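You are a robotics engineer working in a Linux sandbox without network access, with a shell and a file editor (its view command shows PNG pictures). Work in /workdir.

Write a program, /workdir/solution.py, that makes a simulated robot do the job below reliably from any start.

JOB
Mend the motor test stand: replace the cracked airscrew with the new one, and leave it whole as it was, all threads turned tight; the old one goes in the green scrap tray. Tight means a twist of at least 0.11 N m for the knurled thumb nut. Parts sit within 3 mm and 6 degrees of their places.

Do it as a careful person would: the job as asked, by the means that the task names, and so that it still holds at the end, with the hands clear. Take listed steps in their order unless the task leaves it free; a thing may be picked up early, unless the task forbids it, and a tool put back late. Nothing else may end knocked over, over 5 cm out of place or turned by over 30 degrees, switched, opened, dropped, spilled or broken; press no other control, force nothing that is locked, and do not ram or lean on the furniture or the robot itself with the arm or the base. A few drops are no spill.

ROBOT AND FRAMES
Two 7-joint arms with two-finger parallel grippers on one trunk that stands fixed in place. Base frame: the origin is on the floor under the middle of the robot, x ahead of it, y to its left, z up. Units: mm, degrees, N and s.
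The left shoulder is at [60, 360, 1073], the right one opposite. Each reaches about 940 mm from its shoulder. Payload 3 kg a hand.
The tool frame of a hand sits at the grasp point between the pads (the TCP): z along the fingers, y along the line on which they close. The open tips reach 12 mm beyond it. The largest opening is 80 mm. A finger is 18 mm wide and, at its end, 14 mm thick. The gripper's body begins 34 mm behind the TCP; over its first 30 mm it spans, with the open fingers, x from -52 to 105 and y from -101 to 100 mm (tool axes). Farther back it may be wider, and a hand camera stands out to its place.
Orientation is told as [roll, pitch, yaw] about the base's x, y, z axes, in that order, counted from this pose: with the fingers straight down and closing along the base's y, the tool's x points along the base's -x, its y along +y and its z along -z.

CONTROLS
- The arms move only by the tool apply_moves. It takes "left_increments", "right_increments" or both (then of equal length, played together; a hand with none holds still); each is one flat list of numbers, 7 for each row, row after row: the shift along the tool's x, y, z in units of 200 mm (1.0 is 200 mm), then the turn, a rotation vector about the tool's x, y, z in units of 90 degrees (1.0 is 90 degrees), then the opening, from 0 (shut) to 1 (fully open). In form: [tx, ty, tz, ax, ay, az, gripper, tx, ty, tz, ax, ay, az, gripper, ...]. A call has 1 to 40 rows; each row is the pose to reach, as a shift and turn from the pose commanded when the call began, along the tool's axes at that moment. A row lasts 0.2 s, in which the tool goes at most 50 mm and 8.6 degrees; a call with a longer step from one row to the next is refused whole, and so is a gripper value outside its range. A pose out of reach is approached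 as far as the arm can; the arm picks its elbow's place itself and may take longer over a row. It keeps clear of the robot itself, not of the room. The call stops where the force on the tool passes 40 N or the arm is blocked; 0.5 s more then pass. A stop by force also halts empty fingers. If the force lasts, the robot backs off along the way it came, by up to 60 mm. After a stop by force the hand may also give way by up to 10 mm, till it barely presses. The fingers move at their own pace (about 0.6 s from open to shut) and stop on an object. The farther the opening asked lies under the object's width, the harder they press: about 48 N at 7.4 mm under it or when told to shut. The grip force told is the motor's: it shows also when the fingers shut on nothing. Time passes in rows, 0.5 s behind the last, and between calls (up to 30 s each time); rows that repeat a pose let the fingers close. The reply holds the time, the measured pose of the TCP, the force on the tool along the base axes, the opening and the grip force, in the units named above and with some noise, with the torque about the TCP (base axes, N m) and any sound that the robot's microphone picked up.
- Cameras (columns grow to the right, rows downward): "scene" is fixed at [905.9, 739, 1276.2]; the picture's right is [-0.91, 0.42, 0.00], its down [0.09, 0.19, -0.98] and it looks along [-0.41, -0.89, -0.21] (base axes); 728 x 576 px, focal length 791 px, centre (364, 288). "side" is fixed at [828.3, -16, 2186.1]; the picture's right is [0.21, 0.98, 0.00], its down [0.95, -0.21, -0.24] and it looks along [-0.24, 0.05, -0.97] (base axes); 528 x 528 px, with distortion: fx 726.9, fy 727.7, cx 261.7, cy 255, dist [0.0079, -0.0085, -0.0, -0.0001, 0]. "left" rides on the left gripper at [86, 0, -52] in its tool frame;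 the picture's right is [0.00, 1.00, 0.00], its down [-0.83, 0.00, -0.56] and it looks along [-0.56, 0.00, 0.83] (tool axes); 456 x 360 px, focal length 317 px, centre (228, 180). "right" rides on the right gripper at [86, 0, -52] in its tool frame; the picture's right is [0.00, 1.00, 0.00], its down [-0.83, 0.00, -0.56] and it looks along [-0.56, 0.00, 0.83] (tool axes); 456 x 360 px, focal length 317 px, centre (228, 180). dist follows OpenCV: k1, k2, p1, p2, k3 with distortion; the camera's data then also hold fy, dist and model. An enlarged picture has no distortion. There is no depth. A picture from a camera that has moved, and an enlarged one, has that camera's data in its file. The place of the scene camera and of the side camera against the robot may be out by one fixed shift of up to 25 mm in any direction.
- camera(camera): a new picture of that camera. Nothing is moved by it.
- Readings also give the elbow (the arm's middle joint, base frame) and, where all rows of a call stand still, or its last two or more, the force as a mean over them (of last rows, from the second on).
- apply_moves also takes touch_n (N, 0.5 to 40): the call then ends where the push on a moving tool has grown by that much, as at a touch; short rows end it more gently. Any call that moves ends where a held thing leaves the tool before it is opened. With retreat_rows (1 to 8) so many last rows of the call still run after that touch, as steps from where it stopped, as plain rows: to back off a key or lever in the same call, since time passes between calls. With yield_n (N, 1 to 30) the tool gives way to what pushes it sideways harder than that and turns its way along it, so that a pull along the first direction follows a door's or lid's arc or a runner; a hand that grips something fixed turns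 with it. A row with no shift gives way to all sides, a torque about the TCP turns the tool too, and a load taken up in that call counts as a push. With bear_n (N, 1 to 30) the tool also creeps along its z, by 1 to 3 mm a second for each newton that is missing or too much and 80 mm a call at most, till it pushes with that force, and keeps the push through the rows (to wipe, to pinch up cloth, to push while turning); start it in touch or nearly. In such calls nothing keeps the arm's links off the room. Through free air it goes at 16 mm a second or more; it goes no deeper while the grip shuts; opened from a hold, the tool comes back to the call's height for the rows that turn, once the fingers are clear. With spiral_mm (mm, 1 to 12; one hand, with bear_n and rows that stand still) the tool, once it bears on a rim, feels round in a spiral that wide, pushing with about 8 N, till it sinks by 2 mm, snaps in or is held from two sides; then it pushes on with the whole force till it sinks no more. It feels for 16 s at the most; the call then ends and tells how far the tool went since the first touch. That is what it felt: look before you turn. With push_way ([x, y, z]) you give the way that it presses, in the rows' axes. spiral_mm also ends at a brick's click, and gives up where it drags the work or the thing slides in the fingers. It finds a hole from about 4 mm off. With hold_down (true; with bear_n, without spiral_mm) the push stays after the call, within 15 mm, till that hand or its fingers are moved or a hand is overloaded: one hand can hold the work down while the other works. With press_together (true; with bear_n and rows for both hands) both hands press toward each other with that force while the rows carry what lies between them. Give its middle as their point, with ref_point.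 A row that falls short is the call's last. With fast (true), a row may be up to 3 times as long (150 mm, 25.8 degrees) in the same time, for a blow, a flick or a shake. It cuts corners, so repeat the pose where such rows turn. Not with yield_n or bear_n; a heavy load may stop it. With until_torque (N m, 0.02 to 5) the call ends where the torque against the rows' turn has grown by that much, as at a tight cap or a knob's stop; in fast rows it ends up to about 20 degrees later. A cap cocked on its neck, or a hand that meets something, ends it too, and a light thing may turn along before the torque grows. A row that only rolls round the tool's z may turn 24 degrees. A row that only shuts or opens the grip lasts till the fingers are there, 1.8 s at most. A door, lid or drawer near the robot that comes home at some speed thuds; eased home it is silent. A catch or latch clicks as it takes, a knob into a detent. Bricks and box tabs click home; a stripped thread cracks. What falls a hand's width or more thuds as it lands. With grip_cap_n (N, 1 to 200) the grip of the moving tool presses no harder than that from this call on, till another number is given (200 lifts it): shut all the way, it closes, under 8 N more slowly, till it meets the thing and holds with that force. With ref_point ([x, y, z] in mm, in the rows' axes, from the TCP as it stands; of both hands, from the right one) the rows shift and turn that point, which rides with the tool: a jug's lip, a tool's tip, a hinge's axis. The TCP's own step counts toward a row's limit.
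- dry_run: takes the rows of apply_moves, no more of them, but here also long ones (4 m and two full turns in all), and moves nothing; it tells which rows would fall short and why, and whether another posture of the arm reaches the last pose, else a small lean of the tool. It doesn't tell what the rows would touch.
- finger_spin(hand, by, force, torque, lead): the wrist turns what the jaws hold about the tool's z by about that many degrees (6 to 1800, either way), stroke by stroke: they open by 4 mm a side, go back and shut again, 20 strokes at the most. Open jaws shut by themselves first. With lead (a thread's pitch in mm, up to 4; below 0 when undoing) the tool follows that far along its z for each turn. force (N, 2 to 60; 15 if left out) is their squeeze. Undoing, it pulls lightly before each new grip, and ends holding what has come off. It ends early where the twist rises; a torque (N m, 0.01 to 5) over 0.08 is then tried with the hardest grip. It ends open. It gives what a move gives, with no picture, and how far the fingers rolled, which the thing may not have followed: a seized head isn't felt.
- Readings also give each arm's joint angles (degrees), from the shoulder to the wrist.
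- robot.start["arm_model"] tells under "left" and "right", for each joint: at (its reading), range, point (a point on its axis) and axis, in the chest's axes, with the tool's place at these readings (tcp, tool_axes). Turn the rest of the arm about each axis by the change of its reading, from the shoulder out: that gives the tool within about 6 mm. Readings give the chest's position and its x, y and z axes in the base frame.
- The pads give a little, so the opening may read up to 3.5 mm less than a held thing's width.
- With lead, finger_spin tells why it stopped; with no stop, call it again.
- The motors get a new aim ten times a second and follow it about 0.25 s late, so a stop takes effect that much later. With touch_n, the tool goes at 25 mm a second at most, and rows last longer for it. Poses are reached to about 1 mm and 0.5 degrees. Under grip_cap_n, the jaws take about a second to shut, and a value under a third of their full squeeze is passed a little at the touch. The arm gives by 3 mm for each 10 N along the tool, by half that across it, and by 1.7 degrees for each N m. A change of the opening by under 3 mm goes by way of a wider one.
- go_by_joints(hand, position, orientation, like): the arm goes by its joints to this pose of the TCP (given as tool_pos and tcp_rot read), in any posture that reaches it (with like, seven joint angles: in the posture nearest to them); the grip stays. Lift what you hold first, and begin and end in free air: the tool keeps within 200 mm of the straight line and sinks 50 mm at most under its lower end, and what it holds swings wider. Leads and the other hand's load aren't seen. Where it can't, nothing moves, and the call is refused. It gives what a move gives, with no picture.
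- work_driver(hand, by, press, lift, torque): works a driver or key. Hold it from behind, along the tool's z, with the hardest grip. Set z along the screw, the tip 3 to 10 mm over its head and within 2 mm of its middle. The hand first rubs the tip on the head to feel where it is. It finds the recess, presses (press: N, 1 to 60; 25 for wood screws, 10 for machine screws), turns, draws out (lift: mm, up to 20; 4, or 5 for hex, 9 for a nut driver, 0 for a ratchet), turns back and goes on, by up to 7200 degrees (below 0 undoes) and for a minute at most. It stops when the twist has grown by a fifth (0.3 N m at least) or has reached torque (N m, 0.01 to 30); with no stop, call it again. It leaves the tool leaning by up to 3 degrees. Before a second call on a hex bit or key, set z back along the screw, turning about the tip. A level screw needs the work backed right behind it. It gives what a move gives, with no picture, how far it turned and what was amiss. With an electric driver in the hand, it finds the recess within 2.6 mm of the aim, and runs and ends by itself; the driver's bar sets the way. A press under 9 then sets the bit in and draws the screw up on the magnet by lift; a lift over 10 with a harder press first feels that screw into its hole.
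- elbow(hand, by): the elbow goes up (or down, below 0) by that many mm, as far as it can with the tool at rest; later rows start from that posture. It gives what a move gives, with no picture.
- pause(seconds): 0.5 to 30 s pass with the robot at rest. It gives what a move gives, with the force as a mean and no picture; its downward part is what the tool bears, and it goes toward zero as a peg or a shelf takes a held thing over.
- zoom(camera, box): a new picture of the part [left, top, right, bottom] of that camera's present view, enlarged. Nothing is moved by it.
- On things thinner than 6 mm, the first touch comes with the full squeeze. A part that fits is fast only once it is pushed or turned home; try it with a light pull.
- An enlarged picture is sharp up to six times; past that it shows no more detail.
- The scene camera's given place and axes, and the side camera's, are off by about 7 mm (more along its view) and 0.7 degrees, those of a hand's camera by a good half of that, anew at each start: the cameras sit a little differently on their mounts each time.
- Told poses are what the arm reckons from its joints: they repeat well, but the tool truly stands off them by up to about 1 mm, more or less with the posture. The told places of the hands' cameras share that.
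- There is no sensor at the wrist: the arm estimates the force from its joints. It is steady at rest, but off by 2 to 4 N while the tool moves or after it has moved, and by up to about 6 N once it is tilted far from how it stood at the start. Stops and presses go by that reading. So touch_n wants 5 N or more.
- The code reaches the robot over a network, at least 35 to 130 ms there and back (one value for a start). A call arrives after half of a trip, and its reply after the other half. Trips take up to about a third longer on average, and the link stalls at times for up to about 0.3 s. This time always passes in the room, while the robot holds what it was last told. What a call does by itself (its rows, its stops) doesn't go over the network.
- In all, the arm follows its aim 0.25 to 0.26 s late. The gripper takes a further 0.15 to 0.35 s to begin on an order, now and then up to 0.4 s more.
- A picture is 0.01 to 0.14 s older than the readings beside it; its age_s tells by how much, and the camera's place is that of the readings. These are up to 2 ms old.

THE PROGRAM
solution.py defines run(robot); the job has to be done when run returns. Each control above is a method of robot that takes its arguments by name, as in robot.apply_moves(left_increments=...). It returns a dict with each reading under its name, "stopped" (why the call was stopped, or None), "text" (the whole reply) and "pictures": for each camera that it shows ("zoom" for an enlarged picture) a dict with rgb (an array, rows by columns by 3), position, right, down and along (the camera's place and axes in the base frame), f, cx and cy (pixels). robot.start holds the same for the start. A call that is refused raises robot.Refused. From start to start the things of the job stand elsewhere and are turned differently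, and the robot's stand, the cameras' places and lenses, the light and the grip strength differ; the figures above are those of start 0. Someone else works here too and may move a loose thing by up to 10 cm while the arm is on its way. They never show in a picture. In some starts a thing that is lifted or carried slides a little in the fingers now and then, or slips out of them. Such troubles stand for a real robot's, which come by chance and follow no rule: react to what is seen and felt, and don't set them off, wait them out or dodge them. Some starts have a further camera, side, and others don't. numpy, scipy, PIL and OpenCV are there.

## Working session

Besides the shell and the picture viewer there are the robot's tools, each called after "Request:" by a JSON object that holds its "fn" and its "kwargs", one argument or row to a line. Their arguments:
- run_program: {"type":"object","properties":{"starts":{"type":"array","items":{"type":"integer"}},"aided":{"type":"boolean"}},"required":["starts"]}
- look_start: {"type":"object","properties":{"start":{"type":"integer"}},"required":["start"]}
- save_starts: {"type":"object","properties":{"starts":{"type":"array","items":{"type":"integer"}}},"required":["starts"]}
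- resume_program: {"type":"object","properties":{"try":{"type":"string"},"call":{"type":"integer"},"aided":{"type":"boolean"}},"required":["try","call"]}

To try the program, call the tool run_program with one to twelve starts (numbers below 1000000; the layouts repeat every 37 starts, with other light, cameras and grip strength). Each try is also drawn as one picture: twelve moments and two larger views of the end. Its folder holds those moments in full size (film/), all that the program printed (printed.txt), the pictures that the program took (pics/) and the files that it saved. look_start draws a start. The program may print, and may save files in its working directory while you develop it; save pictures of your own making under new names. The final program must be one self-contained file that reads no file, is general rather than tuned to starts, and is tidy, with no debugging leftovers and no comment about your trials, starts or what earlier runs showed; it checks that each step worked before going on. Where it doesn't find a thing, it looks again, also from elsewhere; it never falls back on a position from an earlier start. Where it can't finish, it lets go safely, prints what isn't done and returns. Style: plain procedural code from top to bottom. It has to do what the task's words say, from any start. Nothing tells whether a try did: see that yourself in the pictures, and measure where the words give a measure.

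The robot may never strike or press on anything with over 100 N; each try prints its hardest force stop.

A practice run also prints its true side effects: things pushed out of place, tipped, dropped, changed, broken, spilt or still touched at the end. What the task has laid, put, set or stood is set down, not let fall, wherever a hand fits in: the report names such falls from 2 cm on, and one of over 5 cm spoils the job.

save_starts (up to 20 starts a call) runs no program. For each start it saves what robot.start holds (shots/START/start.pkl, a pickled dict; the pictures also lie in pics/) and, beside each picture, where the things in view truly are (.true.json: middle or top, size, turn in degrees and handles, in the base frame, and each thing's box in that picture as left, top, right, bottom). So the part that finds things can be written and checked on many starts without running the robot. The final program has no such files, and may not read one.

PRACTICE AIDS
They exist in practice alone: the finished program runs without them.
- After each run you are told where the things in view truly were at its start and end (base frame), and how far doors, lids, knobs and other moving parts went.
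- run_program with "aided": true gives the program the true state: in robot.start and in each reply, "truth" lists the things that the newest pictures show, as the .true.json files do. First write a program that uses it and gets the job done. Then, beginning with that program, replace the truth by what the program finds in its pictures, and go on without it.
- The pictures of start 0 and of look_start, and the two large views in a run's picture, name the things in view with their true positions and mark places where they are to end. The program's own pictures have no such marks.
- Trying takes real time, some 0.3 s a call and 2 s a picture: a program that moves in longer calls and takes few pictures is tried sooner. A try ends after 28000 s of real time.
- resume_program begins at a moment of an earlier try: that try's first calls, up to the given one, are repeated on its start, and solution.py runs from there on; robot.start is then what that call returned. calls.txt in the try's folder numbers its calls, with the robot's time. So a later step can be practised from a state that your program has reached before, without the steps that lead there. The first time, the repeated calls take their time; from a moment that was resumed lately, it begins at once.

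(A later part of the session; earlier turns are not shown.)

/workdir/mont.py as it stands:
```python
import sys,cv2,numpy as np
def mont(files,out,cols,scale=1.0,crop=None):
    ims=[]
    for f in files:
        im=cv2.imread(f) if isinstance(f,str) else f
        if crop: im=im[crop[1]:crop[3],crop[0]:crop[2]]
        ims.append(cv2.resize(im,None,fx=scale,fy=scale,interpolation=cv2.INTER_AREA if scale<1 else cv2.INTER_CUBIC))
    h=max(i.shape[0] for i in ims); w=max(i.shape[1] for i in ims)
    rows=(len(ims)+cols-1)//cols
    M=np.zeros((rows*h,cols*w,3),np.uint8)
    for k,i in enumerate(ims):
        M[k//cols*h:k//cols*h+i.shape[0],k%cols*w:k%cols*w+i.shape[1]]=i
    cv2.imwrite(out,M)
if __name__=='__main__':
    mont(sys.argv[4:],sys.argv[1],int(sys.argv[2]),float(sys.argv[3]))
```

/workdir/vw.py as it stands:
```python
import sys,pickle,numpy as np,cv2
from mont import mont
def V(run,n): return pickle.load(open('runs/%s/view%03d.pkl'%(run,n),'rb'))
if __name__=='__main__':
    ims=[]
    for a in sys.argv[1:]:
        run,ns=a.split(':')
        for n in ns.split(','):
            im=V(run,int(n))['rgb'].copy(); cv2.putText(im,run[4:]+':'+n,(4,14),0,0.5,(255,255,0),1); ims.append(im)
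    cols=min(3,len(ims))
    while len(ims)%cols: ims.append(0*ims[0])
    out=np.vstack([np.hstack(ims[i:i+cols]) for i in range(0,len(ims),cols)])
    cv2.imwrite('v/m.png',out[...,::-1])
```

Request:
{"fn": "run_program", "kwargs": {
  "starts": [13,14,17,19,22,30,8,10,31,32,34,36],
  "aided": true
}}

```text
start 13: the program ran to its end; ended at 611 s after 121 calls; force stops 0; side effects: none; picture: runs/016_start13/film.png
truly, at the start (base frame, mm): new airscrew middle [600.0, 70.0, 890.0], turned 0.0 degrees; spinner middle [610.0, 205.0, 998.0], turned -90.0 degrees; cracked airscrew middle [610.0, 205.0, 971.0], turned -65.0 degrees; green scrap tray top [685.0, -26.0, 872.0], turned -100.0 degrees; stick cell middle [535.0, 410.0, 906.0], turned -90.0 degrees; stick cell middle [535.0, 442.0, 906.0], turned 0.0 degrees; stick cell middle [535.0, 474.0, 906.0], turned -90.0 degrees; stick cell middle [535.0, 506.0, 906.0], turned 90.0 degrees; stick cell middle [535.0, 538.0, 906.0], turned 0.0 degrees; stick cell middle [535.0, 570.0, 906.0], turned -90.0 degrees; brass wool ball middle [770.0, 210.0, 888.0], turned -90.0 degrees; speed controller board middle [790.0, 390.0, 882.0], turned -90.0 degrees
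truly, at the end (base frame, mm): new airscrew middle [611.0, 205.0, 971.0], turned -65.0 degrees; spinner middle [610.0, 205.0, 998.0], turned -89.0 degrees; cracked airscrew middle [677.0, -26.0, 877.0], turned -10.0 degrees; green scrap tray top [685.0, -26.0, 872.0], turned -100.0 degrees; stick cell middle [535.0, 442.0, 906.0], turned 0.0 degrees; stick cell middle [535.0, 410.0, 906.0], turned -90.0 degrees; stick cell middle [535.0, 474.0, 906.0], turned -90.0 degrees; stick cell middle [535.0, 506.0, 906.0], turned 90.0 degrees; nut driver middle [755.0, 520.0, 877.0], turned 180.0 degrees; speed controller board middle [790.0, 390.0, 882.0], turned -90.0 degrees
truly, parts that move: fan rotor turns from 0 (shut) to 360 (open) degrees: 0 at the start, 0 to 0 on the way, 0 at the end; fume fan switch turns from -12 (shut) to 12 (open) degrees: -12 at the start, -12 to -12 on the way, -12 at the end
The stand is mended.
t 610.5 real 879 views 26

start 14: the program ran to its end; ended at 1235 s after 171 calls; force stops 0; side effects: none; picture: runs/016_start14/film.png
truly, at the start (base frame, mm): new airscrew middle [700.0, -30.0, 890.0], turned 0.0 degrees; spinner middle [710.0, 105.0, 998.0], turned -90.0 degrees; cracked airscrew middle [710.0, 105.0, 971.0], turned -65.0 degrees; green scrap tray top [729.0, -138.0, 872.0], turned -80.0 degrees; stick cell middle [635.0, 310.0, 906.0], turned -90.0 degrees; stick cell middle [635.0, 342.0, 906.0], turned 0.0 degrees; stick cell middle [635.0, 374.0, 906.0], turned -90.0 degrees; stick cell middle [635.0, 406.0, 906.0], turned 90.0 degrees; stick cell middle [635.0, 438.0, 906.0], turned 0.0 degrees; stick cell middle [635.0, 470.0, 906.0], turned -90.0 degrees; field pack plug middle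 [635.0, 506.0, 900.0], turned -90.0 degrees; field pack lead middle [668.0, 536.0, 903.0]; balance plug middle [635.0, 540.0, 897.0], turned -90.0 degrees; balance lead middle [636.0, 588.0, 894.0]; speed controller board middle [890.0, 290.0, 882.0], turned -90.0 degrees; nut driver middle [855.0, 420.0, 877.0], turned 180.0 degrees
truly, at the end (base frame, mm): new airscrew middle [710.0, 105.0, 971.0], turned -65.0 degrees; spinner middle [710.0, 105.0, 998.0], turned -91.0 degrees; cracked airscrew middle [732.0, -142.0, 877.0], turned -170.0 degrees; green scrap tray top [729.0, -141.0, 872.0], turned -81.0 degrees; stick cell middle [635.0, 438.0, 906.0], turned 0.0 degrees; stick cell middle [635.0, 406.0, 906.0], turned 90.0 degrees; stick cell middle [635.0, 470.0, 906.0], turned -90.0 degrees; stick cell middle [635.0, 374.0, 906.0], turned -90.0 degrees; stick cell middle [635.0, 342.0, 906.0], turned 0.0 degrees; stick cell middle [635.0, 310.0, 906.0], turned -90.0 degrees; field pack lead middle [668.0, 536.0, 903.0]; balance lead middle [636.0, 588.0, 894.0]; field pack middle [765.0, 605.0, 882.0], turned 180.0 degrees
truly, parts that move: temperature dial turns from 0 (shut) to 240 (open) degrees: 0 at the start, 0 to 0 on the way, 0 at the end; fume fan switch turns from -12 (shut) to 12 (open) degrees: -12 at the start, -12 to -12 on the way, -12 at the end; fan rotor turns from 0 (shut) to 360 (open) degrees: 0 at the start, 0 to 0 on the way, 0 at the end; soldering station switch turns from -12 (shut) to 12 (open) degrees: -12 at the start, -12 to -12 on the way, -12 at the end
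The stand is mended.
t 1235.4 real 1661 views 34

start 17: the program ran to its end; ended at 662 s after 125 calls; force stops 0; side effects: none; picture: runs/016_start17/film.png
truly, at the start (base frame, mm): new airscrew middle [700.0, -80.0, 890.0], turned 0.0 degrees; spinner middle [710.0, 55.0, 998.0], turned -90.0 degrees; cracked airscrew middle [710.0, 55.0, 971.0], turned -65.0 degrees; green scrap tray top [790.0, -166.0, 872.0], turned -94.0 degrees; stick cell middle [635.0, 260.0, 906.0], turned -90.0 degrees; stick cell middle [635.0, 292.0, 906.0], turned 0.0 degrees; stick cell middle [635.0, 324.0, 906.0], turned -90.0 degrees; stick cell middle [635.0, 356.0, 906.0], turned 90.0 degrees; stick cell middle [635.0, 388.0, 906.0], turned 0.0 degrees; stick cell middle [635.0, 420.0, 906.0], turned -90.0 degrees; field pack plug middle [635.0, 456.0, 900.0], turned -90.0 degrees
truly, at the end (base frame, mm): new airscrew middle [710.0, 55.0, 971.0], turned -65.0 degrees; spinner middle [710.0, 55.0, 998.0], turned -94.0 degrees; cracked airscrew middle [794.0, -166.0, 877.0], turned -3.0 degrees; green scrap tray top [790.0, -166.0, 872.0], turned -94.0 degrees; stick cell middle [635.0, 420.0, 906.0], turned -90.0 degrees; stick cell middle [635.0, 388.0, 906.0], turned 0.0 degrees; field pack plug middle [635.0, 456.0, 900.0], turned -90.0 degrees; stick cell middle [635.0, 356.0, 906.0], turned 90.0 degrees; balance plug middle [635.0, 490.0, 897.0], turned -90.0 degrees; stick cell middle [635.0, 324.0, 906.0], turned -90.0 degrees; balance lead middle [636.0, 538.0, 894.0]; stick cell middle [635.0, 292.0, 906.0], turned 0.0 degrees; field pack lead middle [668.0, 486.0, 903.0]; stick cell middle [635.0, 260.0, 906.0], turned -90.0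 degrees; field pack middle [765.0, 555.0, 882.0], turned 180.0 degrees
truly, parts that move: temperature dial turns from 0 (shut) to 240 (open) degrees: 0 at the start, 0 to 0 on the way, 0 at the end; fume fan switch turns from -12 (shut) to 12 (open) degrees: -12 at the start, -12 to -12 on the way, -12 at the end; fan rotor turns from 0 (shut) to 360 (open) degrees: 0 at the start, 0 to 0 on the way, 0 at the end
The stand is mended.
t 662.3 real 1027 views 26

start 19: the program ran to its end; ended at 660 s after 137 calls; force stops 0; side effects: none; picture: runs/016_start19/film.png
truly, at the start (base frame, mm): new airscrew middle [750.0, -80.0, 890.0], turned 0.0 degrees; spinner middle [760.0, 55.0, 998.0], turned -90.0 degrees; cracked airscrew middle [760.0, 55.0, 971.0], turned -65.0 degrees; green scrap tray top [819.0, -171.0, 872.0], turned -83.0 degrees
truly, at the end (base frame, mm): new airscrew middle [760.0, 55.0, 971.0], turned -65.0 degrees; spinner middle [760.0, 55.0, 998.0], turned -91.0 degrees; cracked airscrew middle [819.0, -174.0, 877.0], turned -173.0 degrees; green scrap tray top [819.0, -172.0, 872.0], turned -83.0 degrees; stick cell middle [685.0, 420.0, 906.0], turned -90.0 degrees; stick cell middle [685.0, 388.0, 906.0], turned 0.0 degrees; field pack plug middle [685.0, 456.0, 900.0], turned -90.0 degrees; stick cell middle [685.0, 356.0, 906.0], turned 90.0 degrees; balance plug middle [685.0, 490.0, 897.0], turned -90.0 degrees; stick cell middle [685.0, 324.0, 906.0], turned -90.0 degrees; balance lead middle [686.0, 538.0, 894.0]; stick cell middle [685.0, 292.0, 906.0], turned 0.0 degrees; field pack lead middle [718.0, 486.0, 903.0]; stick cell middle [685.0, 260.0, 906.0], turned -90.0 degrees
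truly, parts that move: temperature dial turns from 0 (shut) to 240 (open) degrees: 0 at the start, 0 to 0 on the way, 0 at the end; fume fan switch turns from -12 (shut) to 12 (open) degrees: -12 at the start, -12 to -12 on the way, -12 at the end; fan rotor turns from 0 (shut) to 360 (open) degrees: 0 at the start, 0 to 0 on the way, 0 at the end
The stand is mended.
t 660.1 real 948 views 29

start 22: the program ran to its end; ended at 669 s after 134 calls; force stops 0; side effects: none; picture: runs/016_start22/film.png
truly, at the start (base frame, mm): new airscrew middle [750.0, -30.0, 890.0], turned 0.0 degrees; spinner middle [760.0, 105.0, 998.0], turned -90.0 degrees; cracked airscrew middle [760.0, 105.0, 971.0], turned -65.0 degrees; green scrap tray top [788.0, -124.0, 872.0], turned -98.0 degrees; stick cell middle [685.0, 310.0, 906.0], turned -90.0 degrees; stick cell middle [685.0, 342.0, 906.0], turned 0.0 degrees
truly, at the end (base frame, mm): new airscrew middle [760.0, 105.0, 971.0], turned -65.0 degrees; spinner middle [760.0, 105.0, 998.0], turned -91.0 degrees; cracked airscrew middle [793.0, -125.0, 877.0], turned -8.0 degrees; green scrap tray top [788.0, -124.0, 872.0], turned -98.0 degrees; stick cell middle [685.0, 374.0, 906.0], turned -90.0 degrees; stick cell middle [685.0, 342.0, 906.0], turned 0.0 degrees; stick cell middle [685.0, 310.0, 906.0], turned -90.0 degrees; balance lead middle [686.0, 588.0, 894.0]
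truly, parts that move: temperature dial turns from 0 (shut) to 240 (open) degrees: 0 at the start, 0 to 0 on the way, 0 at the end; fume fan switch turns from -12 (shut) to 12 (open) degrees: -12 at the start, -12 to -12 on the way, -12 at the end; fan rotor turns from 0 (shut) to 360 (open) degrees: 0 at the start, 0 to 0 on the way, 0 at the end
The stand is mended.
t 668.8 real 959 views 28

start 30: the program ran to its end; ended at 703 s after 135 calls; force stops 0; side effects: none; picture: runs/016_start30/film.png
truly, at the start (base frame, mm): new airscrew middle [650.0, -80.0, 890.0], turned 0.0 degrees; spinner middle [660.0, 55.0, 998.0], turned -90.0 degrees; cracked airscrew middle [660.0, 55.0, 971.0], turned -65.0 degrees; green scrap tray top [678.0, -175.0, 872.0], turned -102.0 degrees; stick cell middle [585.0, 260.0, 906.0], turned -90.0 degrees; stick cell middle [585.0, 292.0, 906.0], turned 0.0 degrees; stick cell middle [585.0, 324.0, 906.0], turned -90.0 degrees; stick cell middle [585.0, 356.0, 906.0], turned 90.0 degrees; stick cell middle [585.0, 388.0, 906.0], turned 0.0 degrees
truly, at the end (base frame, mm): new airscrew middle [660.0, 55.0, 971.0], turned -65.0 degrees; spinner middle [660.0, 55.0, 998.0], turned 64.0 degrees; cracked airscrew middle [679.0, -180.0, 877.0], turned -12.0 degrees; green scrap tray top [678.0, -178.0, 872.0], turned -103.0 degrees; scrap tray middle [678.0, -178.0, 880.0], turned -103.0 degrees; nut driver middle [805.0, 370.0, 877.0], turned 180.0 degrees
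truly, parts that move: temperature dial turns from 0 (shut) to 240 (open) degrees: 0 at the start, 0 to 0 on the way, 0 at the end; fan rotor turns from 0 (shut) to 360 (open) degrees: 0 at the start, 0 to 0 on the way, 0 at the end; fume fan switch turns from -12 (shut) to 12 (open) degrees: -12 at the start, -12 to -12 on the way, -12 at the end; pitch stick turns from 0 (shut) to 27 (open) degrees: -0 at the start, -0 to -0 on the way, -0 at the end; roll gimbal turns from 0 (shut) to 25 (open) degrees: 0 at the start, 0 to 0 on the way, 0 at the end
The stand is mended.
t 702.7 real 1079 views 29

start 8: the program ran to its end; ended at 683 s after 138 calls; force stops 0; side effects: none; picture: runs/016_start8/film.png
truly, at the start (base frame, mm): new airscrew middle [750.0, 20.0, 890.0], turned 0.0 degrees; spinner middle [760.0, 155.0, 998.0], turned -90.0 degrees; cracked airscrew middle [760.0, 155.0, 971.0], turned -65.0 degrees; green scrap tray top [846.0, -54.0, 872.0], turned -89.0 degrees; stick cell middle [685.0, 360.0, 906.0], turned -90.0 degrees; stick cell middle [685.0, 392.0, 906.0], turned 0.0 degrees; stick cell middle [685.0, 424.0, 906.0], turned -90.0 degrees; stick cell middle [685.0, 456.0, 906.0], turned 90.0 degrees
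truly, at the end (base frame, mm): new airscrew middle [760.0, 155.0, 971.0], turned -65.0 degrees; spinner middle [760.0, 155.0, 998.0], turned -90.0 degrees; cracked airscrew middle [857.0, -57.0, 877.0], turned -180.0 degrees; green scrap tray top [846.0, -54.0, 872.0], turned -89.0 degrees; stick cell middle [685.0, 424.0, 906.0], turned -90.0 degrees; stick cell middle [685.0, 456.0, 906.0], turned 90.0 degrees; stick cell middle [685.0, 392.0, 906.0], turned 0.0 degrees; stick cell middle [685.0, 488.0, 906.0], turned 0.0 degrees; stick cell middle [685.0, 360.0, 906.0], turned -90.0 degrees; stick cell middle [685.0, 520.0, 906.0], turned -90.0 degrees; field pack plug middle [685.0, 556.0, 900.0], turned -90.0 degrees; balance plug middle [685.0, 590.0, 897.0], turned -90.0 degrees; field pack lead middle [718.0, 586.0, 903.0]; balance lead middle [686.0, 638.0, 894.0]
truly, parts that move: fume fan switch turns from -12 (shut) to 12 (open) degrees: -12 at the start, -12 to -12 on the way, -12 at the end; fan rotor turns from 0 (shut) to 360 (open) degrees: 0 at the start, 0 to 0 on the way, 0 at the end
The stand is mended.
t 682.5 real 1055 views 29

start 10: the program ran to its end; ended at 659 s after 136 calls; force stops 0; side effects: none; picture: runs/016_start10/film.png
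truly, at the start (base frame, mm): new airscrew middle [750.0, 20.0, 890.0], turned 0.0 degrees; spinner middle [760.0, 155.0, 998.0], turned -90.0 degrees; cracked airscrew middle [760.0, 155.0, 971.0], turned -65.0 degrees; green scrap tray top [795.0, -86.0, 872.0], turned -91.0 degrees
truly, at the end (base frame, mm): new airscrew middle [760.0, 155.0, 971.0], turned -65.0 degrees; knurled thumb nut middle [760.0, 155.0, 984.0], turned -130.0 degrees; spinner middle [878.0, 356.0, 880.0], turned -140.0 degrees; cracked airscrew middle [800.0, -92.0, 877.0], turned 6.0 degrees; green scrap tray top [795.0, -90.0, 872.0], turned -90.0 degrees; stick cell middle [685.0, 424.0, 906.0], turned -90.0 degrees; stick cell middle [685.0, 456.0, 906.0], turned 90.0 degrees; stick cell middle [685.0, 392.0, 906.0], turned 0.0 degrees; stick cell middle [685.0, 488.0, 906.0], turned 0.0 degrees; stick cell middle [685.0, 360.0, 906.0], turned -90.0 degrees
truly, parts that move: fume fan switch turns from -12 (shut) to 12 (open) degrees: -12 at the start, -12 to -12 on the way, -12 at the end; fan rotor turns from 0 (shut) to 360 (open) degrees: 0 at the start, 0 to 0 on the way, 0 at the end
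The spinner slipped from the fingers.
Stopped: no hand can take the spinner from where it lies. Not done: push the spinner on.
t 659.0 real 987 views 29

start 31: the program ran to its end; ended at 658 s after 132 calls; force stops 0; side effects: none; picture: runs/016_start31/film.png
truly, at the start (base frame, mm): new airscrew middle [700.0, 70.0, 890.0], turned 0.0 degrees; spinner middle [710.0, 205.0, 998.0], turned -90.0 degrees; cracked airscrew middle [710.0, 205.0, 971.0], turned -65.0 degrees; green scrap tray top [752.0, -32.0, 872.0], turned -83.0 degrees; stick cell middle [635.0, 410.0, 906.0], turned -90.0 degrees; stick cell middle [635.0, 442.0, 906.0], turned 0.0 degrees; stick cell middle [635.0, 474.0, 906.0], turned -90.0 degrees; stick cell middle [635.0, 506.0, 906.0], turned 90.0 degrees; stick cell middle [635.0, 538.0, 906.0], turned 0.0 degrees; stick cell middle [635.0, 570.0, 906.0], turned -90.0 degrees; field pack plug middle [635.0, 606.0, 900.0], turned -90.0 degrees; balance plug middle [635.0, 640.0, 897.0], turned -90.0 degrees; field pack lead middle [668.0, 636.0, 903.0]
truly, at the end (base frame, mm): new airscrew middle [710.0, 205.0, 971.0], turned -65.0 degrees; spinner middle [710.0, 205.0, 998.0], turned -91.0 degrees; cracked airscrew middle [752.0, -32.0, 877.0], turned 7.0 degrees; green scrap tray top [752.0, -32.0, 872.0], turned -83.0 degrees; stick cell middle [635.0, 442.0, 906.0], turned 0.0 degrees; stick cell middle [635.0, 410.0, 906.0], turned -90.0 degrees; stick cell middle [635.0, 474.0, 906.0], turned -90.0 degrees; stick cell middle [635.0, 506.0, 906.0], turned 90.0 degrees
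truly, parts that move: temperature dial turns from 0 (shut) to 240 (open) degrees: 0 at the start, 0 to 0 on the way, 0 at the end; fume fan switch turns from -12 (shut) to 12 (open) degrees: -12 at the start, -12 to -12 on the way, -12 at the end; fan rotor turns from 0 (shut) to 360 (open) degrees: 0 at the start, 0 to 0 on the way, 0 at the end; soldering station switch turns from -12 (shut) to 12 (open) degrees: -12 at the start, -12 to -12 on the way, -12 at the end
The stand is mended.
t 658.0 real 960 views 30

start 32: the program ran to its end; ended at 660 s after 141 calls; force stops 0; side effects: none; picture: runs/016_start32/film.png
truly, at the start (base frame, mm): new airscrew middle [700.0, -130.0, 890.0], turned 0.0 degrees; spinner middle [710.0, 5.0, 998.0], turned -90.0 degrees; cracked airscrew middle [710.0, 5.0, 971.0], turned -65.0 degrees; green scrap tray top [800.0, -221.0, 872.0], turned -97.0 degrees; stick cell middle [635.0, 210.0, 906.0], turned -90.0 degrees; stick cell middle [635.0, 242.0, 906.0], turned 0.0 degrees; stick cell middle [635.0, 274.0, 906.0], turned -90.0 degrees; stick cell middle [635.0, 306.0, 906.0], turned 90.0 degrees; stick cell middle [635.0, 338.0, 906.0], turned 0.0 degrees
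truly, at the end (base frame, mm): new airscrew middle [710.0, 5.0, 971.0], turned -66.0 degrees; spinner middle [710.0, 5.0, 998.0], turned -90.0 degrees; cracked airscrew middle [797.0, -220.0, 877.0], turned -5.0 degrees; green scrap tray top [800.0, -221.0, 872.0], turned -97.0 degrees; field pack plug middle [635.0, 406.0, 900.0], turned -90.0 degrees; stick cell middle [635.0, 370.0, 906.0], turned -90.0 degrees; balance plug middle [635.0, 440.0, 897.0], turned -90.0 degrees; stick cell middle [635.0, 338.0, 906.0], turned 0.0 degrees; balance lead middle [636.0, 488.0, 894.0]; stick cell middle [635.0, 306.0, 906.0], turned 90.0 degrees; field pack lead middle [668.0, 436.0, 903.0]; stick cell middle [635.0, 274.0, 906.0], turned -90.0 degrees; stick cell middle [635.0, 242.0, 906.0], turned 0.0 degrees; stick cell middle [635.0, 210.0, 906.0], turned -90.0 degrees; field pack middle [765.0, 505.0, 882.0], turned 180.0 degrees
truly, parts that move: temperature dial turns from 0 (shut) to 240 (open) degrees: 0 at the start, 0 to 0 on the way, 0 at the end; fume fan switch turns from -12 (shut) to 12 (open) degrees: -12 at the start, -12 to -12 on the way, -12 at the end; fan rotor turns from 0 (shut) to 360 (open) degrees: 0 at the start, 0 to 0 on the way, 0 at the end
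The thumb nut slipped from the fingers.
The stand is mended.
t 660.3 real 941 views 30

start 34: the program ran to its end; ended at 678 s after 145 calls; force stops 0; side effects: none; picture: runs/016_start34/film.png
truly, at the start (base frame, mm): new airscrew middle [700.0, -130.0, 890.0], turned 0.0 degrees; spinner middle [710.0, 5.0, 998.0], turned -90.0 degrees; cracked airscrew middle [710.0, 5.0, 971.0], turned -65.0 degrees; green scrap tray top [668.0, -221.0, 872.0], turned 77.0 degrees; stick cell middle [635.0, 210.0, 906.0], turned -90.0 degrees; stick cell middle [635.0, 242.0, 906.0], turned 0.0 degrees; stick cell middle [635.0, 274.0, 906.0], turned -90.0 degrees; stick cell middle [635.0, 306.0, 906.0], turned 90.0 degrees; stick cell middle [635.0, 338.0, 906.0], turned 0.0 degrees; scrap tray middle [668.0, -221.0, 880.0], turned 77.0 degrees; stick cell middle [635.0, 370.0, 906.0], turned -90.0 degrees
truly, at the end (base frame, mm): new airscrew middle [710.0, 5.0, 971.0], turned -65.0 degrees; spinner middle [710.0, 5.0, 998.0], turned -83.0 degrees; cracked airscrew middle [668.0, -226.0, 877.0], turned -12.0 degrees; green scrap tray top [667.0, -224.0, 872.0], turned 77.0 degrees; stick cell middle [635.0, 338.0, 906.0], turned 0.0 degrees; balance lead middle [636.0, 488.0, 894.0]; stick cell middle [635.0, 306.0, 906.0], turned 90.0 degrees; field pack lead middle [668.0, 436.0, 903.0]; stick cell middle [635.0, 274.0, 906.0], turned -90.0 degrees; stick cell middle [635.0, 242.0, 906.0], turned 0.0 degrees; stick cell middle [635.0, 210.0, 906.0], turned -90.0 degrees; scrap tray middle [667.0, -224.0, 880.0], turned 77.0 degrees; field pack middle [765.0, 505.0, 882.0], turned 180.0 degrees
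truly, parts that move: temperature dial turns from 0 (shut) to 240 (open) degrees: 0 at the start, 0 to 0 on the way, 0 at the end; fan rotor turns from 0 (shut) to 360 (open) degrees: 0 at the start, 0 to 0 on the way, 0 at the end; pitch stick turns from 0 (shut) to 27 (open) degrees: -0 at the start, -0 to -0 on the way, -0 at the end; fume fan switch turns from -12 (shut) to 12 (open) degrees: -12 at the start, -12 to -12 on the way, -12 at the end
The spinner slipped from the fingers.
The stand is mended.
t 677.9 real 990 views 31

start 36: the program ran to its end; ended at 680 s after 143 calls; force stops 0; side effects: none; picture: runs/016_start36/film.png
truly, at the start (base frame, mm): new airscrew middle [750.0, -80.0, 890.0], turned 0.0 degrees; spinner middle [760.0, 55.0, 998.0], turned -90.0 degrees; cracked airscrew middle [760.0, 55.0, 971.0], turned -65.0 degrees; green scrap tray top [780.0, -188.0, 872.0], turned -84.0 degrees; stick cell middle [685.0, 260.0, 906.0], turned -90.0 degrees; stick cell middle [685.0, 292.0, 906.0], turned 0.0 degrees; stick cell middle [685.0, 324.0, 906.0], turned -90.0 degrees; stick cell middle [685.0, 356.0, 906.0], turned 90.0 degrees; stick cell middle [685.0, 388.0, 906.0], turned 0.0 degrees; stick cell middle [685.0, 420.0, 906.0], turned -90.0 degrees; field pack plug middle [685.0, 456.0, 900.0], turned -90.0 degrees; balance plug middle [685.0, 490.0, 897.0], turned -90.0 degrees; field pack lead middle [718.0, 486.0, 903.0]
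truly, at the end (base frame, mm): new airscrew middle [760.0, 55.0, 971.0], turned -65.0 degrees; spinner middle [760.0, 55.0, 998.0], turned -88.0 degrees; cracked airscrew middle [774.0, -194.0, 877.0], turned 7.0 degrees; green scrap tray top [780.0, -191.0, 872.0], turned -83.0 degrees; stick cell middle [685.0, 420.0, 906.0], turned -90.0 degrees; stick cell middle [685.0, 388.0, 906.0], turned 0.0 degrees; field pack plug middle [685.0, 456.0, 900.0], turned -90.0 degrees; stick cell middle [685.0, 356.0, 906.0], turned 90.0 degrees; stick cell middle [685.0, 324.0, 906.0], turned -90.0 degrees; balance lead middle [686.0, 538.0, 894.0]; stick cell middle [685.0, 292.0, 906.0], turned 0.0 degrees; field pack lead middle [718.0, 486.0, 903.0]; stick cell middle [685.0, 260.0, 906.0], turned -90.0 degrees
truly, parts that move: temperature dial turns from 0 (shut) to 240 (open) degrees: 0 at the start, 0 to 0 on the way, 0 at the end; fume fan switch turns from -12 (shut) to 12 (open) degrees: -12 at the start, -12 to -12 on the way, -12 at the end; fan rotor turns from 0 (shut) to 360 (open) degrees: 0 at the start, 0 to 0 on the way, 0 at the end
The stand is mended.
t 680.0 real 997 views 31
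```

```bash
cd /workdir; grep -n "fit_spinner" runs/016_start10/log.txt; sed -n '/>> fit_spinner/,$p' runs/016_start10/log.txt | cut -c1-260
```

```text
233:>> fit_spinner
253:>> fit_spinner
>> fit_spinner
>> fetch spinner ([760.2 155.1 990.5],R(-0.0,1.00))
>> find spinner
  < find -> None @[830.7 264.2 879.5] R(-0.0,1.00)
>> pick left spinner G(y-110 p0 l0 a0 c0.09)
     l 620.9 [824.6, 265.9, 1041.7] [-0.3, 0.1, -109.8] F [-1.1, 0.1, 0.2] o 45.2 g 0.1   
     l 626.3 [830.3, 263.4, 929.2] [-0.3, 0.1, -109.8] F [-0.8, -0.3, -0.7] o 45.2 g 0.1 {'touch_n': 10}  
   view 27 left
  < confirm view27 spinner -> True @[830.8 264.3 879.5] R(-0.0,1.00)
  < look_closely left spinner G(y-110 p0 l0 a0 c0.09) -> True @[830.8 264.3 879.5] R(-0.0,1.00)
     l 630.5 [831.2, 264.2, 880.7] [0.1, -0.2, -110.3] F [0.2, 0.6, 1.4] o 45.2 g 0.1 {'touch_n': 10}  
  < reach_down left spinner G(y-110 p0 l0 a0 c0.09) -> True @[830.8 264.3 879.5] R(-0.0,1.00)
     l 632.5 [831.2, 264.3, 880.5] [0.2, 0.0, -110.3] F [0.1, -0.5, 0.7] o 27.2 g 35.3 {'grip_cap_n': 40}  
  load [-0.1 -0.4  1. ] tilt -0.0 yaw -0.0
     l 634.4 [830.6, 264.8, 929.0] [0.2, 0.0, -109.8] F [-0.9, 0.4, -0.8] o 27.2 g 34.3   [([831.0, 264.0, 935.0], -89.0, 0)]
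  < pick -> True @[830.8 264.3 879.5] R(-0.0,1.00)
  < fetch -> {hand=left cost=0.64 pick=G(y-110 p0 l0 a0 c0.09) put=G(y-110 p0 l0 a0 c0.55)} @[830.8 264.3 879.5] R(-0.0,1.00)
>> slide_on left G(y-110 p0 l0 a0 c0.55) 14
     l 639.5 [813.7, 236.5, 1013.1] [-0.2, -0.1, -110.2] F [-0.6, -1.0, 0.5] o 37.2 g 0.0   
     l 639.5 [813.7, 236.5, 1013.1] [-0.2, -0.1, -110.2] F [-0.6, -1.0, 0.5] o 37.2 g 0.0   
>> fit_spinner
>> fetch spinner ([760.2 155.1 990.5],R(-0.0,1.00))
>> find spinner
     l 644.2 [742.0, 242.4, 1047.6] [0.0, -0.3, -5.0] F [0.2, 0.5, -1.1] o 37.2 g 0.1   
     l 646.0 [742.0, 242.4, 1047.6] [0.0, -0.3, -5.0] F [-0.1, 0.5, -1.3] o 79.6 g 0.1   
   view 28 left
     l 649.9 [819.6, 308.5, 1046.8] [-0.4, -0.1, -94.8] F [-1.3, -0.8, 0.1] o 79.6 g 0.0   
   view 29 left
  < spot (view28,view29) spinner -> True @[879.3 350.4 881.5] R(101.7,-0.28)
  < find -> None @[879.3 350.4 881.5] R(101.7,-0.28)
     l 659.0 [431.1, 430.9, 1091.3] [0.2, 0.0, 0.0] F [-0.5, 0.0, -0.7] o 79.6 g 0.0   
END [760.2 155.1 867.5] 114.91877774555483 {'left': array([ 89.5,  -2.4, -57.8]), 'right': array([ 86. ,   1.4, -48.9])}
```

```bash
cd /workdir && awk '/^     [lr] /{t=$2; if (t-p>25) print "GAP",p,t; p=t} /^>>/{print}' runs/016_start14/log.txt | cut -c1-200
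```

```text
>> find new airscrew
>> find scrap tray
>> take_off_spinner
>> find spinner
>> pick left spinner G(y-125 p0 l0 a0 c0.56)
>> set_aside left ([760.2 215.7 879.4],R(-0.0,1.00))
>> set_down left [760.2 215.7 879.4] R(-0.0,1.00) G(y-125 p0 l0 a0 c0.08)
>> take_off_nut
>> find thumb nut
>> grasp_nut
GAP 87.9 126.7
GAP 129.6 196.4
GAP 198.8 273.7
>> set_aside left ([790.2 185.7 874.9],R(-0.0,1.00))
>> set_down left [790.2 185.7 874.9] R(-0.0,1.00) G(y-125 p0 l0 a0 c0.33)
>> scrap_old_airscrew
>> find scrap tray
>> find cracked airscrew
>> fetch cracked airscrew ([ 728.9 -135.5  876.9],R(10.0,1.00))
>> find cracked airscrew
>> pick left cracked airscrew G(y-65 p20 l20 a0 c0.94)
>> set_down left [ 732.7 -139.4  876.9] R(-170.3,1.00) G(y-170 p20 l20 a0 c3.16)
>> fit_new_airscrew
>> fetch new airscrew ([710.2 105.7 970.9],R(115.0,1.00))
>> find new airscrew
>> pick left new airscrew G(y0 p0 l0 a0 c1.50)
>> find new airscrew
>> pick left new airscrew G(y-0 p0 l0 a0 c1.47)
>> slide_on left G(y-65 p0 l0 a0 c0.50) 10
>> measure_load left
>> fit_nut
>> find thumb nut
>> fetch thumb nut ([710.2 105.7 983.9],R(-0.0,1.00))
>> find thumb nut
>> pick left thumb nut G(y-125 p0 l0 a0 c0.33)
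>> slide_on left G(y-95 p0 l0 a0 c0.53) 8
GAP 409.0 471.2
GAP 474.0 536.8
GAP 539.1 606.3
GAP 608.7 668.6
GAP 671.8 740.9
>> fit_nut
>> find thumb nut
>> grasp_nut
GAP 758.1 819.7
GAP 822.8 891.0
GAP 893.9 962.1
GAP 964.9 1034.9
GAP 1037.8 1106.9
>> fit_nut
>> find thumb nut
>> grasp_nut
GAP 1122.6 1177.7
>> fit_spinner
>> fetch spinner ([710.2 105.7 990.4],R(-0.0,1.00))
>> find spinner
>> pick left spinner G(y-110 p0 l0 a0 c0.11)
>> find spinner
>> pick left spinner G(y-140 p0 l0 a0 c0.13)
>> slide_on left G(y-140 p0 l0 a0 c0.57) 14
```

```bash
cd /workdir && sed -n '/>> take_off_nut/,/>> scrap_old/p;/>> fit_nut/,/>> fit_spinner/p' runs/016_start14/log.txt | cut -c1-330
```

```text
>> take_off_nut
>> find thumb nut
  < find -> None @[710.2 105.7 983.9] R(115.0,1.00)
  < stopover thumb nut -> (1.30,{hand=left cost=0.94 pick=G(y-95 p0 l0 a0 c0.53) put=G(y-125 p0 l0 a0 c0.33)},([790.2 185.7 874.9],R(-0.0,1.00))) @[710.2 105.7 983.9] R(115.0,1.00)
>> grasp_nut
     l 80.9 [709.3, 104.8, 1055.9] [0.4, 0.1, -64.7] F [1.2, -0.2, 0.0] o 36.5 g 0.1   
     l 81.8 [710.5, 106.5, 1055.7] [-0.2, -0.3, -65.3] F [0.4, -0.8, -1.3] o 36.5 g 0.0 {'touch_n': 10}  
   view 14 left
  < confirm view14 thumb nut -> True @[709.9 106.2 983.9] R(115.0,1.00)
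  < look_closely left thumb nut G(y-65 p0 l0 a0 c0.50) -> True @[709.9 106.2 983.9] R(115.0,1.00)
     l 86.5 [710.5, 105.9, 989.8] [-0.1, 0.2, -64.8] F [1.1, -0.2, 0.5] o 36.5 g 0.0 {'touch_n': 10}  
  < reach_down left thumb nut G(y-65 p0 l0 a0 c0.50) -> True @[710.2 105.7 983.9] R(115.0,1.00)
  < grasp_nut -> G(y-65 p0 l0 a0 c0.50)
     l 87.9 [710.4, 105.9, 989.8] [-0.1, 0.2, -64.8] F [1.1, 0.0, 0.6] o 36.5 g 0.1 {'grip_cap_n': 200}  
     l 126.7 [710.2, 105.8, 990.2] [0.0, 0.5, -64.7] F [0.7, 0.0, -1.1] o 30.7 g 0.1 {'hand': 'left', 'by': -360, 'force': 30, 'torque': 0.4, 'lead': -1.0} ['fingers rolled: -360.0', 'strokes: 4'] 
     l 128.2 [710.3, 106.0, 990.3] [-0.1, 0.0, -64.6] F [1.7, -1.5, -1.2] o 32.7 g 0.1   
     l 129.6 [710.3, 106.0, 990.2] [-0.1, 0.0, -64.6] F [1.4, -1.5, -0.7] o 32.7 g 0.0 {'grip_cap_n': 200}  
     l 196.4 [710.2, 105.4, 993.9] [0.0, 0.1, 86.9] F [0.8, 0.0, 0.3] o 29.9 g 0.1 {'hand': 'left', 'by': -1080, 'force': 15, 'torque': 0.4, 'lead': -1.0} ['fingers rolled: -870.0', 'strokes: 6'] 
     l 197.4 [710.2, 105.4, 993.8] [0.0, 0.1, 86.9] F [1.1, 0.2, 0.2] o 32.9 g 0.1   
     l 198.8 [710.2, 105.4, 993.9] [0.0, 0.1, 86.9] F [1.6, -0.1, 0.2] o 32.9 g 0.1 {'grip_cap_n': 200}  
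     l 273.7 [710.3, 105.7, 996.9] [-0.1, 0.5, 87.9] F [1.9, 0.0, -0.3] o 29.8 g 0.1 {'hand': 'left', 'by': -1080, 'force': 15, 'torque': 0.4, 'lead': -1.0} ['fingers rolled: -900.0', 'strokes: 6'] 
     l 274.7 [710.3, 105.6, 996.8] [0.0, 0.0, 88.0] F [0.4, -0.1, 0.6] o 32.8 g 0.1   
     l 276.1 [710.3, 105.6, 996.9] [0.0, 0.0, 87.9] F [0.6, 0.0, 0.3] o 32.8 g 0.0 {'grip_cap_n': 200}  
     l 294.4 [710.3, 106.2, 1002.3] [0.0, 0.2, 88.2] F [0.8, -0.3, -1.9] o 18.9 g 12.4 {'hand': 'left', 'by': -1080, 'force': 15, 'torque': 0.4, 'lead': -1.0} ['fingers rolled: -180.0', 'strokes: 2', 'stopped: it has come off its thread and is still held'] 
  load [-0.   0.   5.9] tilt 0.0 yaw 115.0
     l 295.9 [710.3, 106.2, 1002.2] [0.0, 0.2, 88.2] F [1.3, -0.1, -1.6] o 18.6 g 37.3 {'grip_cap_n': 40}  [([710.0, 105.0, 995.0], 52.0, 0)]
     l 297.1 [710.2, 106.1, 999.6] [0.0, 0.2, 88.2] F [0.5, -0.6, -0.7] o 18.6 g 36.9   [([710.0, 105.0, 993.0], 52.0, 0)]
     l 302.1 [710.1, 106.3, 999.4] [0.3, 0.0, -64.8] F [1.1, -0.6, 0.9] o 18.6 g 37.1   [([710.0, 106.0, 993.0], -101.0, 0)]
     l 303.5 [709.9, 106.2, 1012.7] [-0.3, 0.1, -65.3] F [1.7, 0.7, -0.6] o 18.6 g 37.0   [([710.0, 106.0, 1006.0], -102.0, 0)]
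>> set_aside left ([790.2 185.7 874.9],R(-0.0,1.00))
>> set_down left [790.2 185.7 874.9] R(-0.0,1.00) G(y-125 p0 l0 a0 c0.33)
     l 307.0 [790.5, 186.0, 917.0] [-0.1, 0.1, -124.6] F [1.2, -0.4, -1.5] o 18.6 g 36.9   [([790.0, 185.0, 910.0], -161.0, 0)]
     l 310.6 [790.4, 185.7, 881.7] [-0.1, 0.1, -125.4] F [1.3, -0.6, -1.1] o 18.6 g 37.9 {'touch_n': 6} ["stopped in row 15 (left hand): the force on the tool changed by as much as was asked; the commanded pose now lies on the row's lin"] [([790.0, 185.0, 875.0], -162.0, 0)]
     l 312.4 [790.3, 185.7, 881.7] [-0.1, 0.1, -125.4] F [1.0, -0.4, -1.1] o 34.6 g 0.0   
     l 314.2 [790.2, 186.0, 929.6] [-0.1, 0.1, -124.9] F [1.6, -0.4, -1.1] o 34.6 g 0.1   
   view 15 left
  < confirm view15 thumb nut -> True @[790.9 186.9 874.9] R(-0.0,1.00)
  < set_down -> True
  < set_aside -> None
  < take_off_nut -> True
>> scrap_old_airscrew
>> fit_nut
>> find thumb nut
  < find -> None @[790.9 186.9 874.9] R(-0.0,1.00)
>> fetch thumb nut ([710.2 105.7 983.9],R(-0.0,1.00))
>> find thumb nut
  < find -> None @[790.9 186.9 874.9] R(-0.0,1.00)
>> pick left thumb nut G(y-125 p0 l0 a0 c0.33)
     l 380.5 [790.7, 186.9, 1041.4] [0.0, 0.0, -124.8] F [0.8, 0.3, -0.7] o 37.0 g 0.0   
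     l 385.9 [791.7, 187.3, 929.2] [0.0, 0.0, -125.3] F [0.6, 0.7, 0.4] o 37.0 g 0.0 {'touch_n': 10}  
   view 24 left
  < confirm view24 thumb nut -> True @[791.  186.6 874.9] R(-0.0,1.00)
  < look_closely left thumb nut G(y-125 p0 l0 a0 c0.33) -> True @[791.  186.6 874.9] R(-0.0,1.00)
     l 387.9 [791.7, 187.3, 929.3] [0.0, 0.0, -125.3] F [0.8, -0.3, 0.0] o 28.0 g 0.0   
     l 391.7 [790.7, 186.6, 880.4] [0.0, 0.0, -124.8] F [1.9, -0.3, -0.3] o 28.0 g 0.0 {'touch_n': 10}  
  < reach_down left thumb nut G(y-125 p0 l0 a0 c0.33) -> True @[791.  186.6 874.9] R(-0.0,1.00)
     l 393.5 [790.7, 186.6, 880.3] [0.0, 0.0, -124.8] F [2.1, -0.2, -0.8] o 18.6 g 36.5 {'grip_cap_n': 40}  
  load [0.2 0.3 5.4] tilt -0.0 yaw -0.0
     l 395.5 [791.6, 186.8, 929.5] [0.0, 0.0, -124.8] F [1.3, -2.3, -1.4] o 18.6 g 36.7   [([791.0, 185.0, 924.0], -162.0, 0)]
  < pick -> True @[791.  186.6 874.9] R(-0.0,1.00)
  < fetch -> {hand=left cost=0.94 pick=G(y-125 p0 l0 a0 c0.33) put=G(y-95 p0 l0 a0 c0.53)} @[791.  186.6 874.9] R(-0.0,1.00)
>> slide_on left G(y-95 p0 l0 a0 c0.53) 8
     l 398.6 [708.6, 105.3, 1010.7] [0.0, 0.1, -95.4] F [1.3, 0.6, -1.5] o 18.6 g 36.3   [([708.0, 104.0, 1006.0], -132.0, 0)]
     l 399.6 [709.8, 105.5, 1011.7] [0.0, 0.1, -94.9] F [1.4, 1.0, -1.0] o 18.6 g 36.6   [([710.0, 104.0, 1006.0], -132.0, 0)]
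     l 401.9 [710.2, 106.4, 995.2] [-0.1, 0.2, -94.9] F [1.1, 0.3, -0.9] o 18.6 g 36.2 {'touch_n': 6} ["stopped in row 9 (left hand): the force on the tool changed by as much as was asked; the commanded pose now lies on the row's line"] [([710.0, 105.0, 990.0], -132.0, 0)]
     l 407.6 [710.2, 106.4, 995.2] [0.5, -0.1, -94.9] F [3.1, -0.3, 0.1] o 18.6 g 35.9 {'bear_n': 8, 'spiral_mm': 3.5, 'push_way': [-0.0034906514152237317, 0.0017453177327606353, 0.9999923845803573]} ['the left tool went since the first touch: [0.0, 0.0, -0.1]', 'stopped in row 4 (left hand): it sank and bears again, or is held 
  < slide_on -> True
     l 409.0 [710.2, 106.4, 995.2] [0.5, -0.1, -94.9] F [2.4, -0.2, 0.3] o 18.6 g 36.4 {'grip_cap_n': 200}  
     l 471.2 [710.1, 105.6, 991.6] [0.8, -0.2, -96.6] F [0.7, -0.5, 0.1] o 29.9 g 0.1 {'hand': 'left', 'by': 900, 'force': 15, 'torque': 0.2, 'lead': 1.0} ['fingers rolled: 900.0', 'strokes: 7'] 
     l 472.7 [710.4, 106.0, 993.3] [0.2, 0.1, -96.6] F [0.9, 0.3, -0.7] o 32.9 g 0.0   
     l 474.0 [710.4, 105.9, 993.3] [0.2, 0.1, -96.6] F [1.0, 0.1, -0.4] o 32.9 g 0.0 {'grip_cap_n': 200}  
     l 536.8 [710.3, 106.0, 990.7] [0.2, 0.7, -98.4] F [1.8, 0.0, -0.3] o 29.9 g 0.0 {'hand': 'left', 'by': 900, 'force': 15, 'torque': 0.2, 'lead': 1.0} ['fingers rolled: 900.0', 'strokes: 7'] 
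     l 537.8 [710.3, 106.0, 992.8] [-0.1, 0.1, -98.4] F [0.7, 0.2, -0.8] o 32.9 g 0.1   
     l 539.1 [710.3, 105.9, 992.9] [-0.1, 0.1, -98.4] F [0.6, 0.4, -0.8] o 32.9 g 0.2 {'grip_cap_n': 200}  
     l 606.3 [710.3, 105.7, 991.9] [0.0, -0.3, -98.8] F [1.9, -0.7, -0.8] o 30.1 g 0.0 {'hand': 'left', 'by': 900, 'force': 15, 'torque': 0.2, 'lead': 1.0} ['fingers rolled: 900.0', 'strokes: 7'] 
     l 607.3 [709.2, 105.5, 992.9] [-0.2, 0.1, -98.8] F [1.4, -0.1, -1.9] o 33.1 g 0.0   
     l 608.7 [709.2, 105.5, 992.8] [-0.2, 0.1, -98.8] F [1.6, -0.7, -1.6] o 33.1 g 0.0 {'grip_cap_n': 200}  
     l 668.6 [709.3, 105.8, 992.9] [-0.1, 0.0, 130.1] F [1.3, 0.4, -0.2] o 30.4 g 0.1 {'hand': 'left', 'by': 900, 'force': 15, 'torque': 0.2, 'lead': 1.0} ['fingers rolled: 850.0', 'strokes: 6'] 
     l 670.4 [710.5, 105.9, 993.2] [0.4, -0.2, 130.1] F [0.2, 0.4, -0.5] o 32.4 g 0.0   
     l 671.8 [710.4, 105.8, 993.3] [0.4, -0.2, 130.1] F [1.0, 0.0, -0.3] o 32.4 g 0.0 {'grip_cap_n': 200}  
     l 740.9 [708.5, 106.2, 995.2] [0.1, -0.6, 129.6] F [1.8, -1.1, 0.5] o 31.3 g 0.0 {'hand': 'left', 'by': 900, 'force': 15, 'torque': 0.2, 'lead': 1.0} ['fingers rolled: 900.0', 'strokes: 6'] 
     l 742.4 [711.1, 105.7, 992.5] [0.3, -0.1, 129.6] F [2.7, 0.2, 0.6] o 38.3 g 0.1   
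     l 743.3 [710.2, 105.4, 993.4] [-0.1, 0.1, 129.6] F [1.2, 0.0, 0.3] o 32.3 g 0.1   
     l 744.9 [709.5, 105.8, 1044.0] [-0.1, 0.1, 129.6] F [2.0, 0.5, -0.6] o 32.3 g 0.1   
   view 25 left
  < is_seated left thumb nut -> True @[710.3 105.9 983.2] R(115.0,1.00)
  < fit_nut -> False
>> fit_nut
>> find thumb nut
  < find -> None @[710.3 105.9 983.2] R(115.0,1.00)
>> grasp_nut
     l 750.1 [711.0, 106.4, 1054.9] [-0.2, 0.0, -72.2] F [0.9, 0.5, -0.1] o 36.3 g 0.1   
     l 751.1 [709.6, 105.5, 1054.5] [0.2, -0.1, -64.9] F [1.2, 0.2, -0.9] o 36.3 g 0.1   
     l 752.0 [710.7, 105.6, 1055.4] [-0.3, 0.0, -65.0] F [1.2, -0.4, -0.5] o 36.3 g 0.0 {'touch_n': 10}  
   view 26 left
  < confirm view26 thumb nut -> True @[709.9 106.2 983.9] R(115.0,1.00)
  < look_closely left thumb nut G(y-65 p0 l0 a0 c0.50) -> True @[709.9 106.2 983.9] R(115.0,1.00)
     l 756.7 [710.4, 106.5, 989.9] [0.2, -0.1, -65.0] F [2.0, 0.8, -0.2] o 36.3 g 0.0 {'touch_n': 10}  
  < reach_down left thumb nut G(y-65 p0 l0 a0 c0.50) -> True @[710.2 105.7 983.9] R(115.0,1.00)
  < grasp_nut -> G(y-65 p0 l0 a0 c0.50)
     l 758.1 [710.4, 106.5, 990.0] [0.2, -0.1, -65.0] F [1.8, 0.7, 0.1] o 36.3 g 0.1 {'grip_cap_n': 200}  
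     l 819.7 [709.0, 105.0, 992.9] [-0.3, 0.4, 134.9] F [2.2, 0.3, -1.5] o 30.5 g 0.1 {'hand': 'left', 'by': 900, 'force': 15, 'torque': 0.2, 'lead': 1.0} ['fingers rolled: 880.0', 'strokes: 6'] 
     l 821.4 [709.7, 106.1, 993.0] [0.1, 0.1, 134.9] F [1.5, -0.6, -0.7] o 32.5 g 0.0   
     l 822.8 [709.7, 106.1, 993.0] [0.1, 0.1, 134.9] F [1.3, -0.7, -0.7] o 32.5 g 0.1 {'grip_cap_n': 200}  
     l 891.0 [709.3, 105.9, 993.9] [-0.2, 0.0, 134.4] F [1.0, 0.2, -1.3] o 31.5 g 0.1 {'hand': 'left', 'by': 900, 'force': 15, 'torque': 0.2, 'lead': 1.0} ['fingers rolled: 900.0', 'strokes: 6'] 
     l 892.5 [710.2, 105.5, 993.1] [0.1, -0.2, 134.4] F [1.2, 0.2, -0.9] o 32.5 g 0.0   
     l 893.9 [710.2, 105.4, 993.1] [0.1, -0.2, 134.4] F [0.9, 0.1, -1.1] o 32.5 g 0.0 {'grip_cap_n': 200}  
     l 962.1 [710.1, 105.6, 994.7] [0.0, 0.5, 134.0] F [2.0, 1.2, -1.2] o 31.4 g 0.1 {'hand': 'left', 'by': 900, 'force': 15, 'torque': 0.2, 'lead': 1.0} ['fingers rolled: 900.0', 'strokes: 6'] 
     l 963.5 [710.1, 105.9, 993.1] [0.1, -0.1, 134.0] F [2.7, -0.4, -1.2] o 32.3 g 0.0   
     l 964.9 [710.1, 105.9, 993.1] [0.1, -0.1, 134.0] F [2.8, -0.1, -1.2] o 32.3 g 0.0 {'grip_cap_n': 200}  
     l 1034.9 [710.2, 105.6, 993.9] [0.2, -0.1, 134.1] F [1.9, 0.7, -1.0] o 31.4 g 0.1 {'hand': 'left', 'by': 900, 'force': 15, 'torque': 0.2, 'lead': 1.0} ['fingers rolled: 900.0', 'strokes: 6'] 
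     l 1036.4 [711.0, 105.7, 992.5] [-0.3, 0.1, 134.0] F [1.9, 0.7, -0.7] o 32.4 g 0.0   
     l 1037.8 [710.9, 105.7, 992.5] [-0.3, 0.1, 134.0] F [1.5, 0.9, -0.5] o 32.4 g 0.1 {'grip_cap_n': 200}  
     l 1106.9 [709.9, 105.8, 993.5] [0.0, 0.1, 133.6] F [1.6, 0.9, -1.7] o 31.5 g 0.0 {'hand': 'left', 'by': 900, 'force': 15, 'torque': 0.2, 'lead': 1.0} ['fingers rolled: 900.0', 'strokes: 6'] 
     l 1108.6 [709.8, 105.9, 992.3] [0.0, 0.0, 133.6] F [2.9, 0.9, -1.6] o 32.5 g 0.0   
     l 1110.2 [711.0, 105.2, 1043.9] [0.0, 0.1, 133.6] F [1.7, 0.9, -1.7] o 32.5 g 0.0   
   view 27 left
  < is_seated left thumb nut -> True @[710.1 105.7 983.6] R(115.0,1.00)
  < fit_nut -> False
>> fit_nut
>> find thumb nut
  < find -> None @[710.1 105.7 983.6] R(115.0,1.00)
>> grasp_nut
     l 1115.5 [710.0, 106.3, 1055.5] [-0.1, -0.1, -65.0] F [1.0, -0.3, -0.8] o 36.5 g 0.1   
     l 1116.5 [710.1, 106.4, 1055.5] [-0.1, -0.1, -65.0] F [1.2, 0.0, -0.9] o 36.5 g 0.0 {'touch_n': 10}  
   view 28 left
  < confirm view28 thumb nut -> True @[710.  106.4 983.9] R(115.0,1.00)
  < look_closely left thumb nut G(y-65 p0 l0 a0 c0.50) -> True @[710.  106.4 983.9] R(115.0,1.00)
     l 1121.2 [710.5, 105.2, 989.8] [0.1, 0.4, -65.0] F [3.0, 0.3, -1.0] o 36.5 g 0.1 {'touch_n': 10}  
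  < reach_down left thumb nut G(y-65 p0 l0 a0 c0.50) -> True @[710.2 105.7 983.9] R(115.0,1.00)
  < grasp_nut -> G(y-65 p0 l0 a0 c0.50)
     l 1122.6 [710.4, 105.2, 990.0] [0.0, 0.4, -65.0] F [2.3, -0.2, -1.0] o 36.5 g 0.1 {'grip_cap_n': 200}  
     l 1177.7 [710.3, 105.8, 991.4] [0.4, 0.0, -40.5] F [0.5, -1.0, -0.7] o 31.1 g 0.1 {'hand': 'left', 'by': 900, 'force': 15, 'torque': 0.2, 'lead': 1.0} ['fingers rolled: 513.0', 'strokes: 7', 'stopped: the twist at the wrist rose to the torque asked for'] 
     l 1179.7 [709.7, 105.7, 1043.6] [0.0, 0.2, -40.5] F [1.3, -0.1, -0.4] o 33.1 g 0.1   
   view 29 left
  < is_seated left thumb nut -> True @[710.2 105.8 983.3] R(115.0,1.00)
  < fit_nut -> True
>> fit_spinner
```

```bash
cd /workdir && python3 vw.py 016_start10:27,28,29
```

```text
(no output)
```

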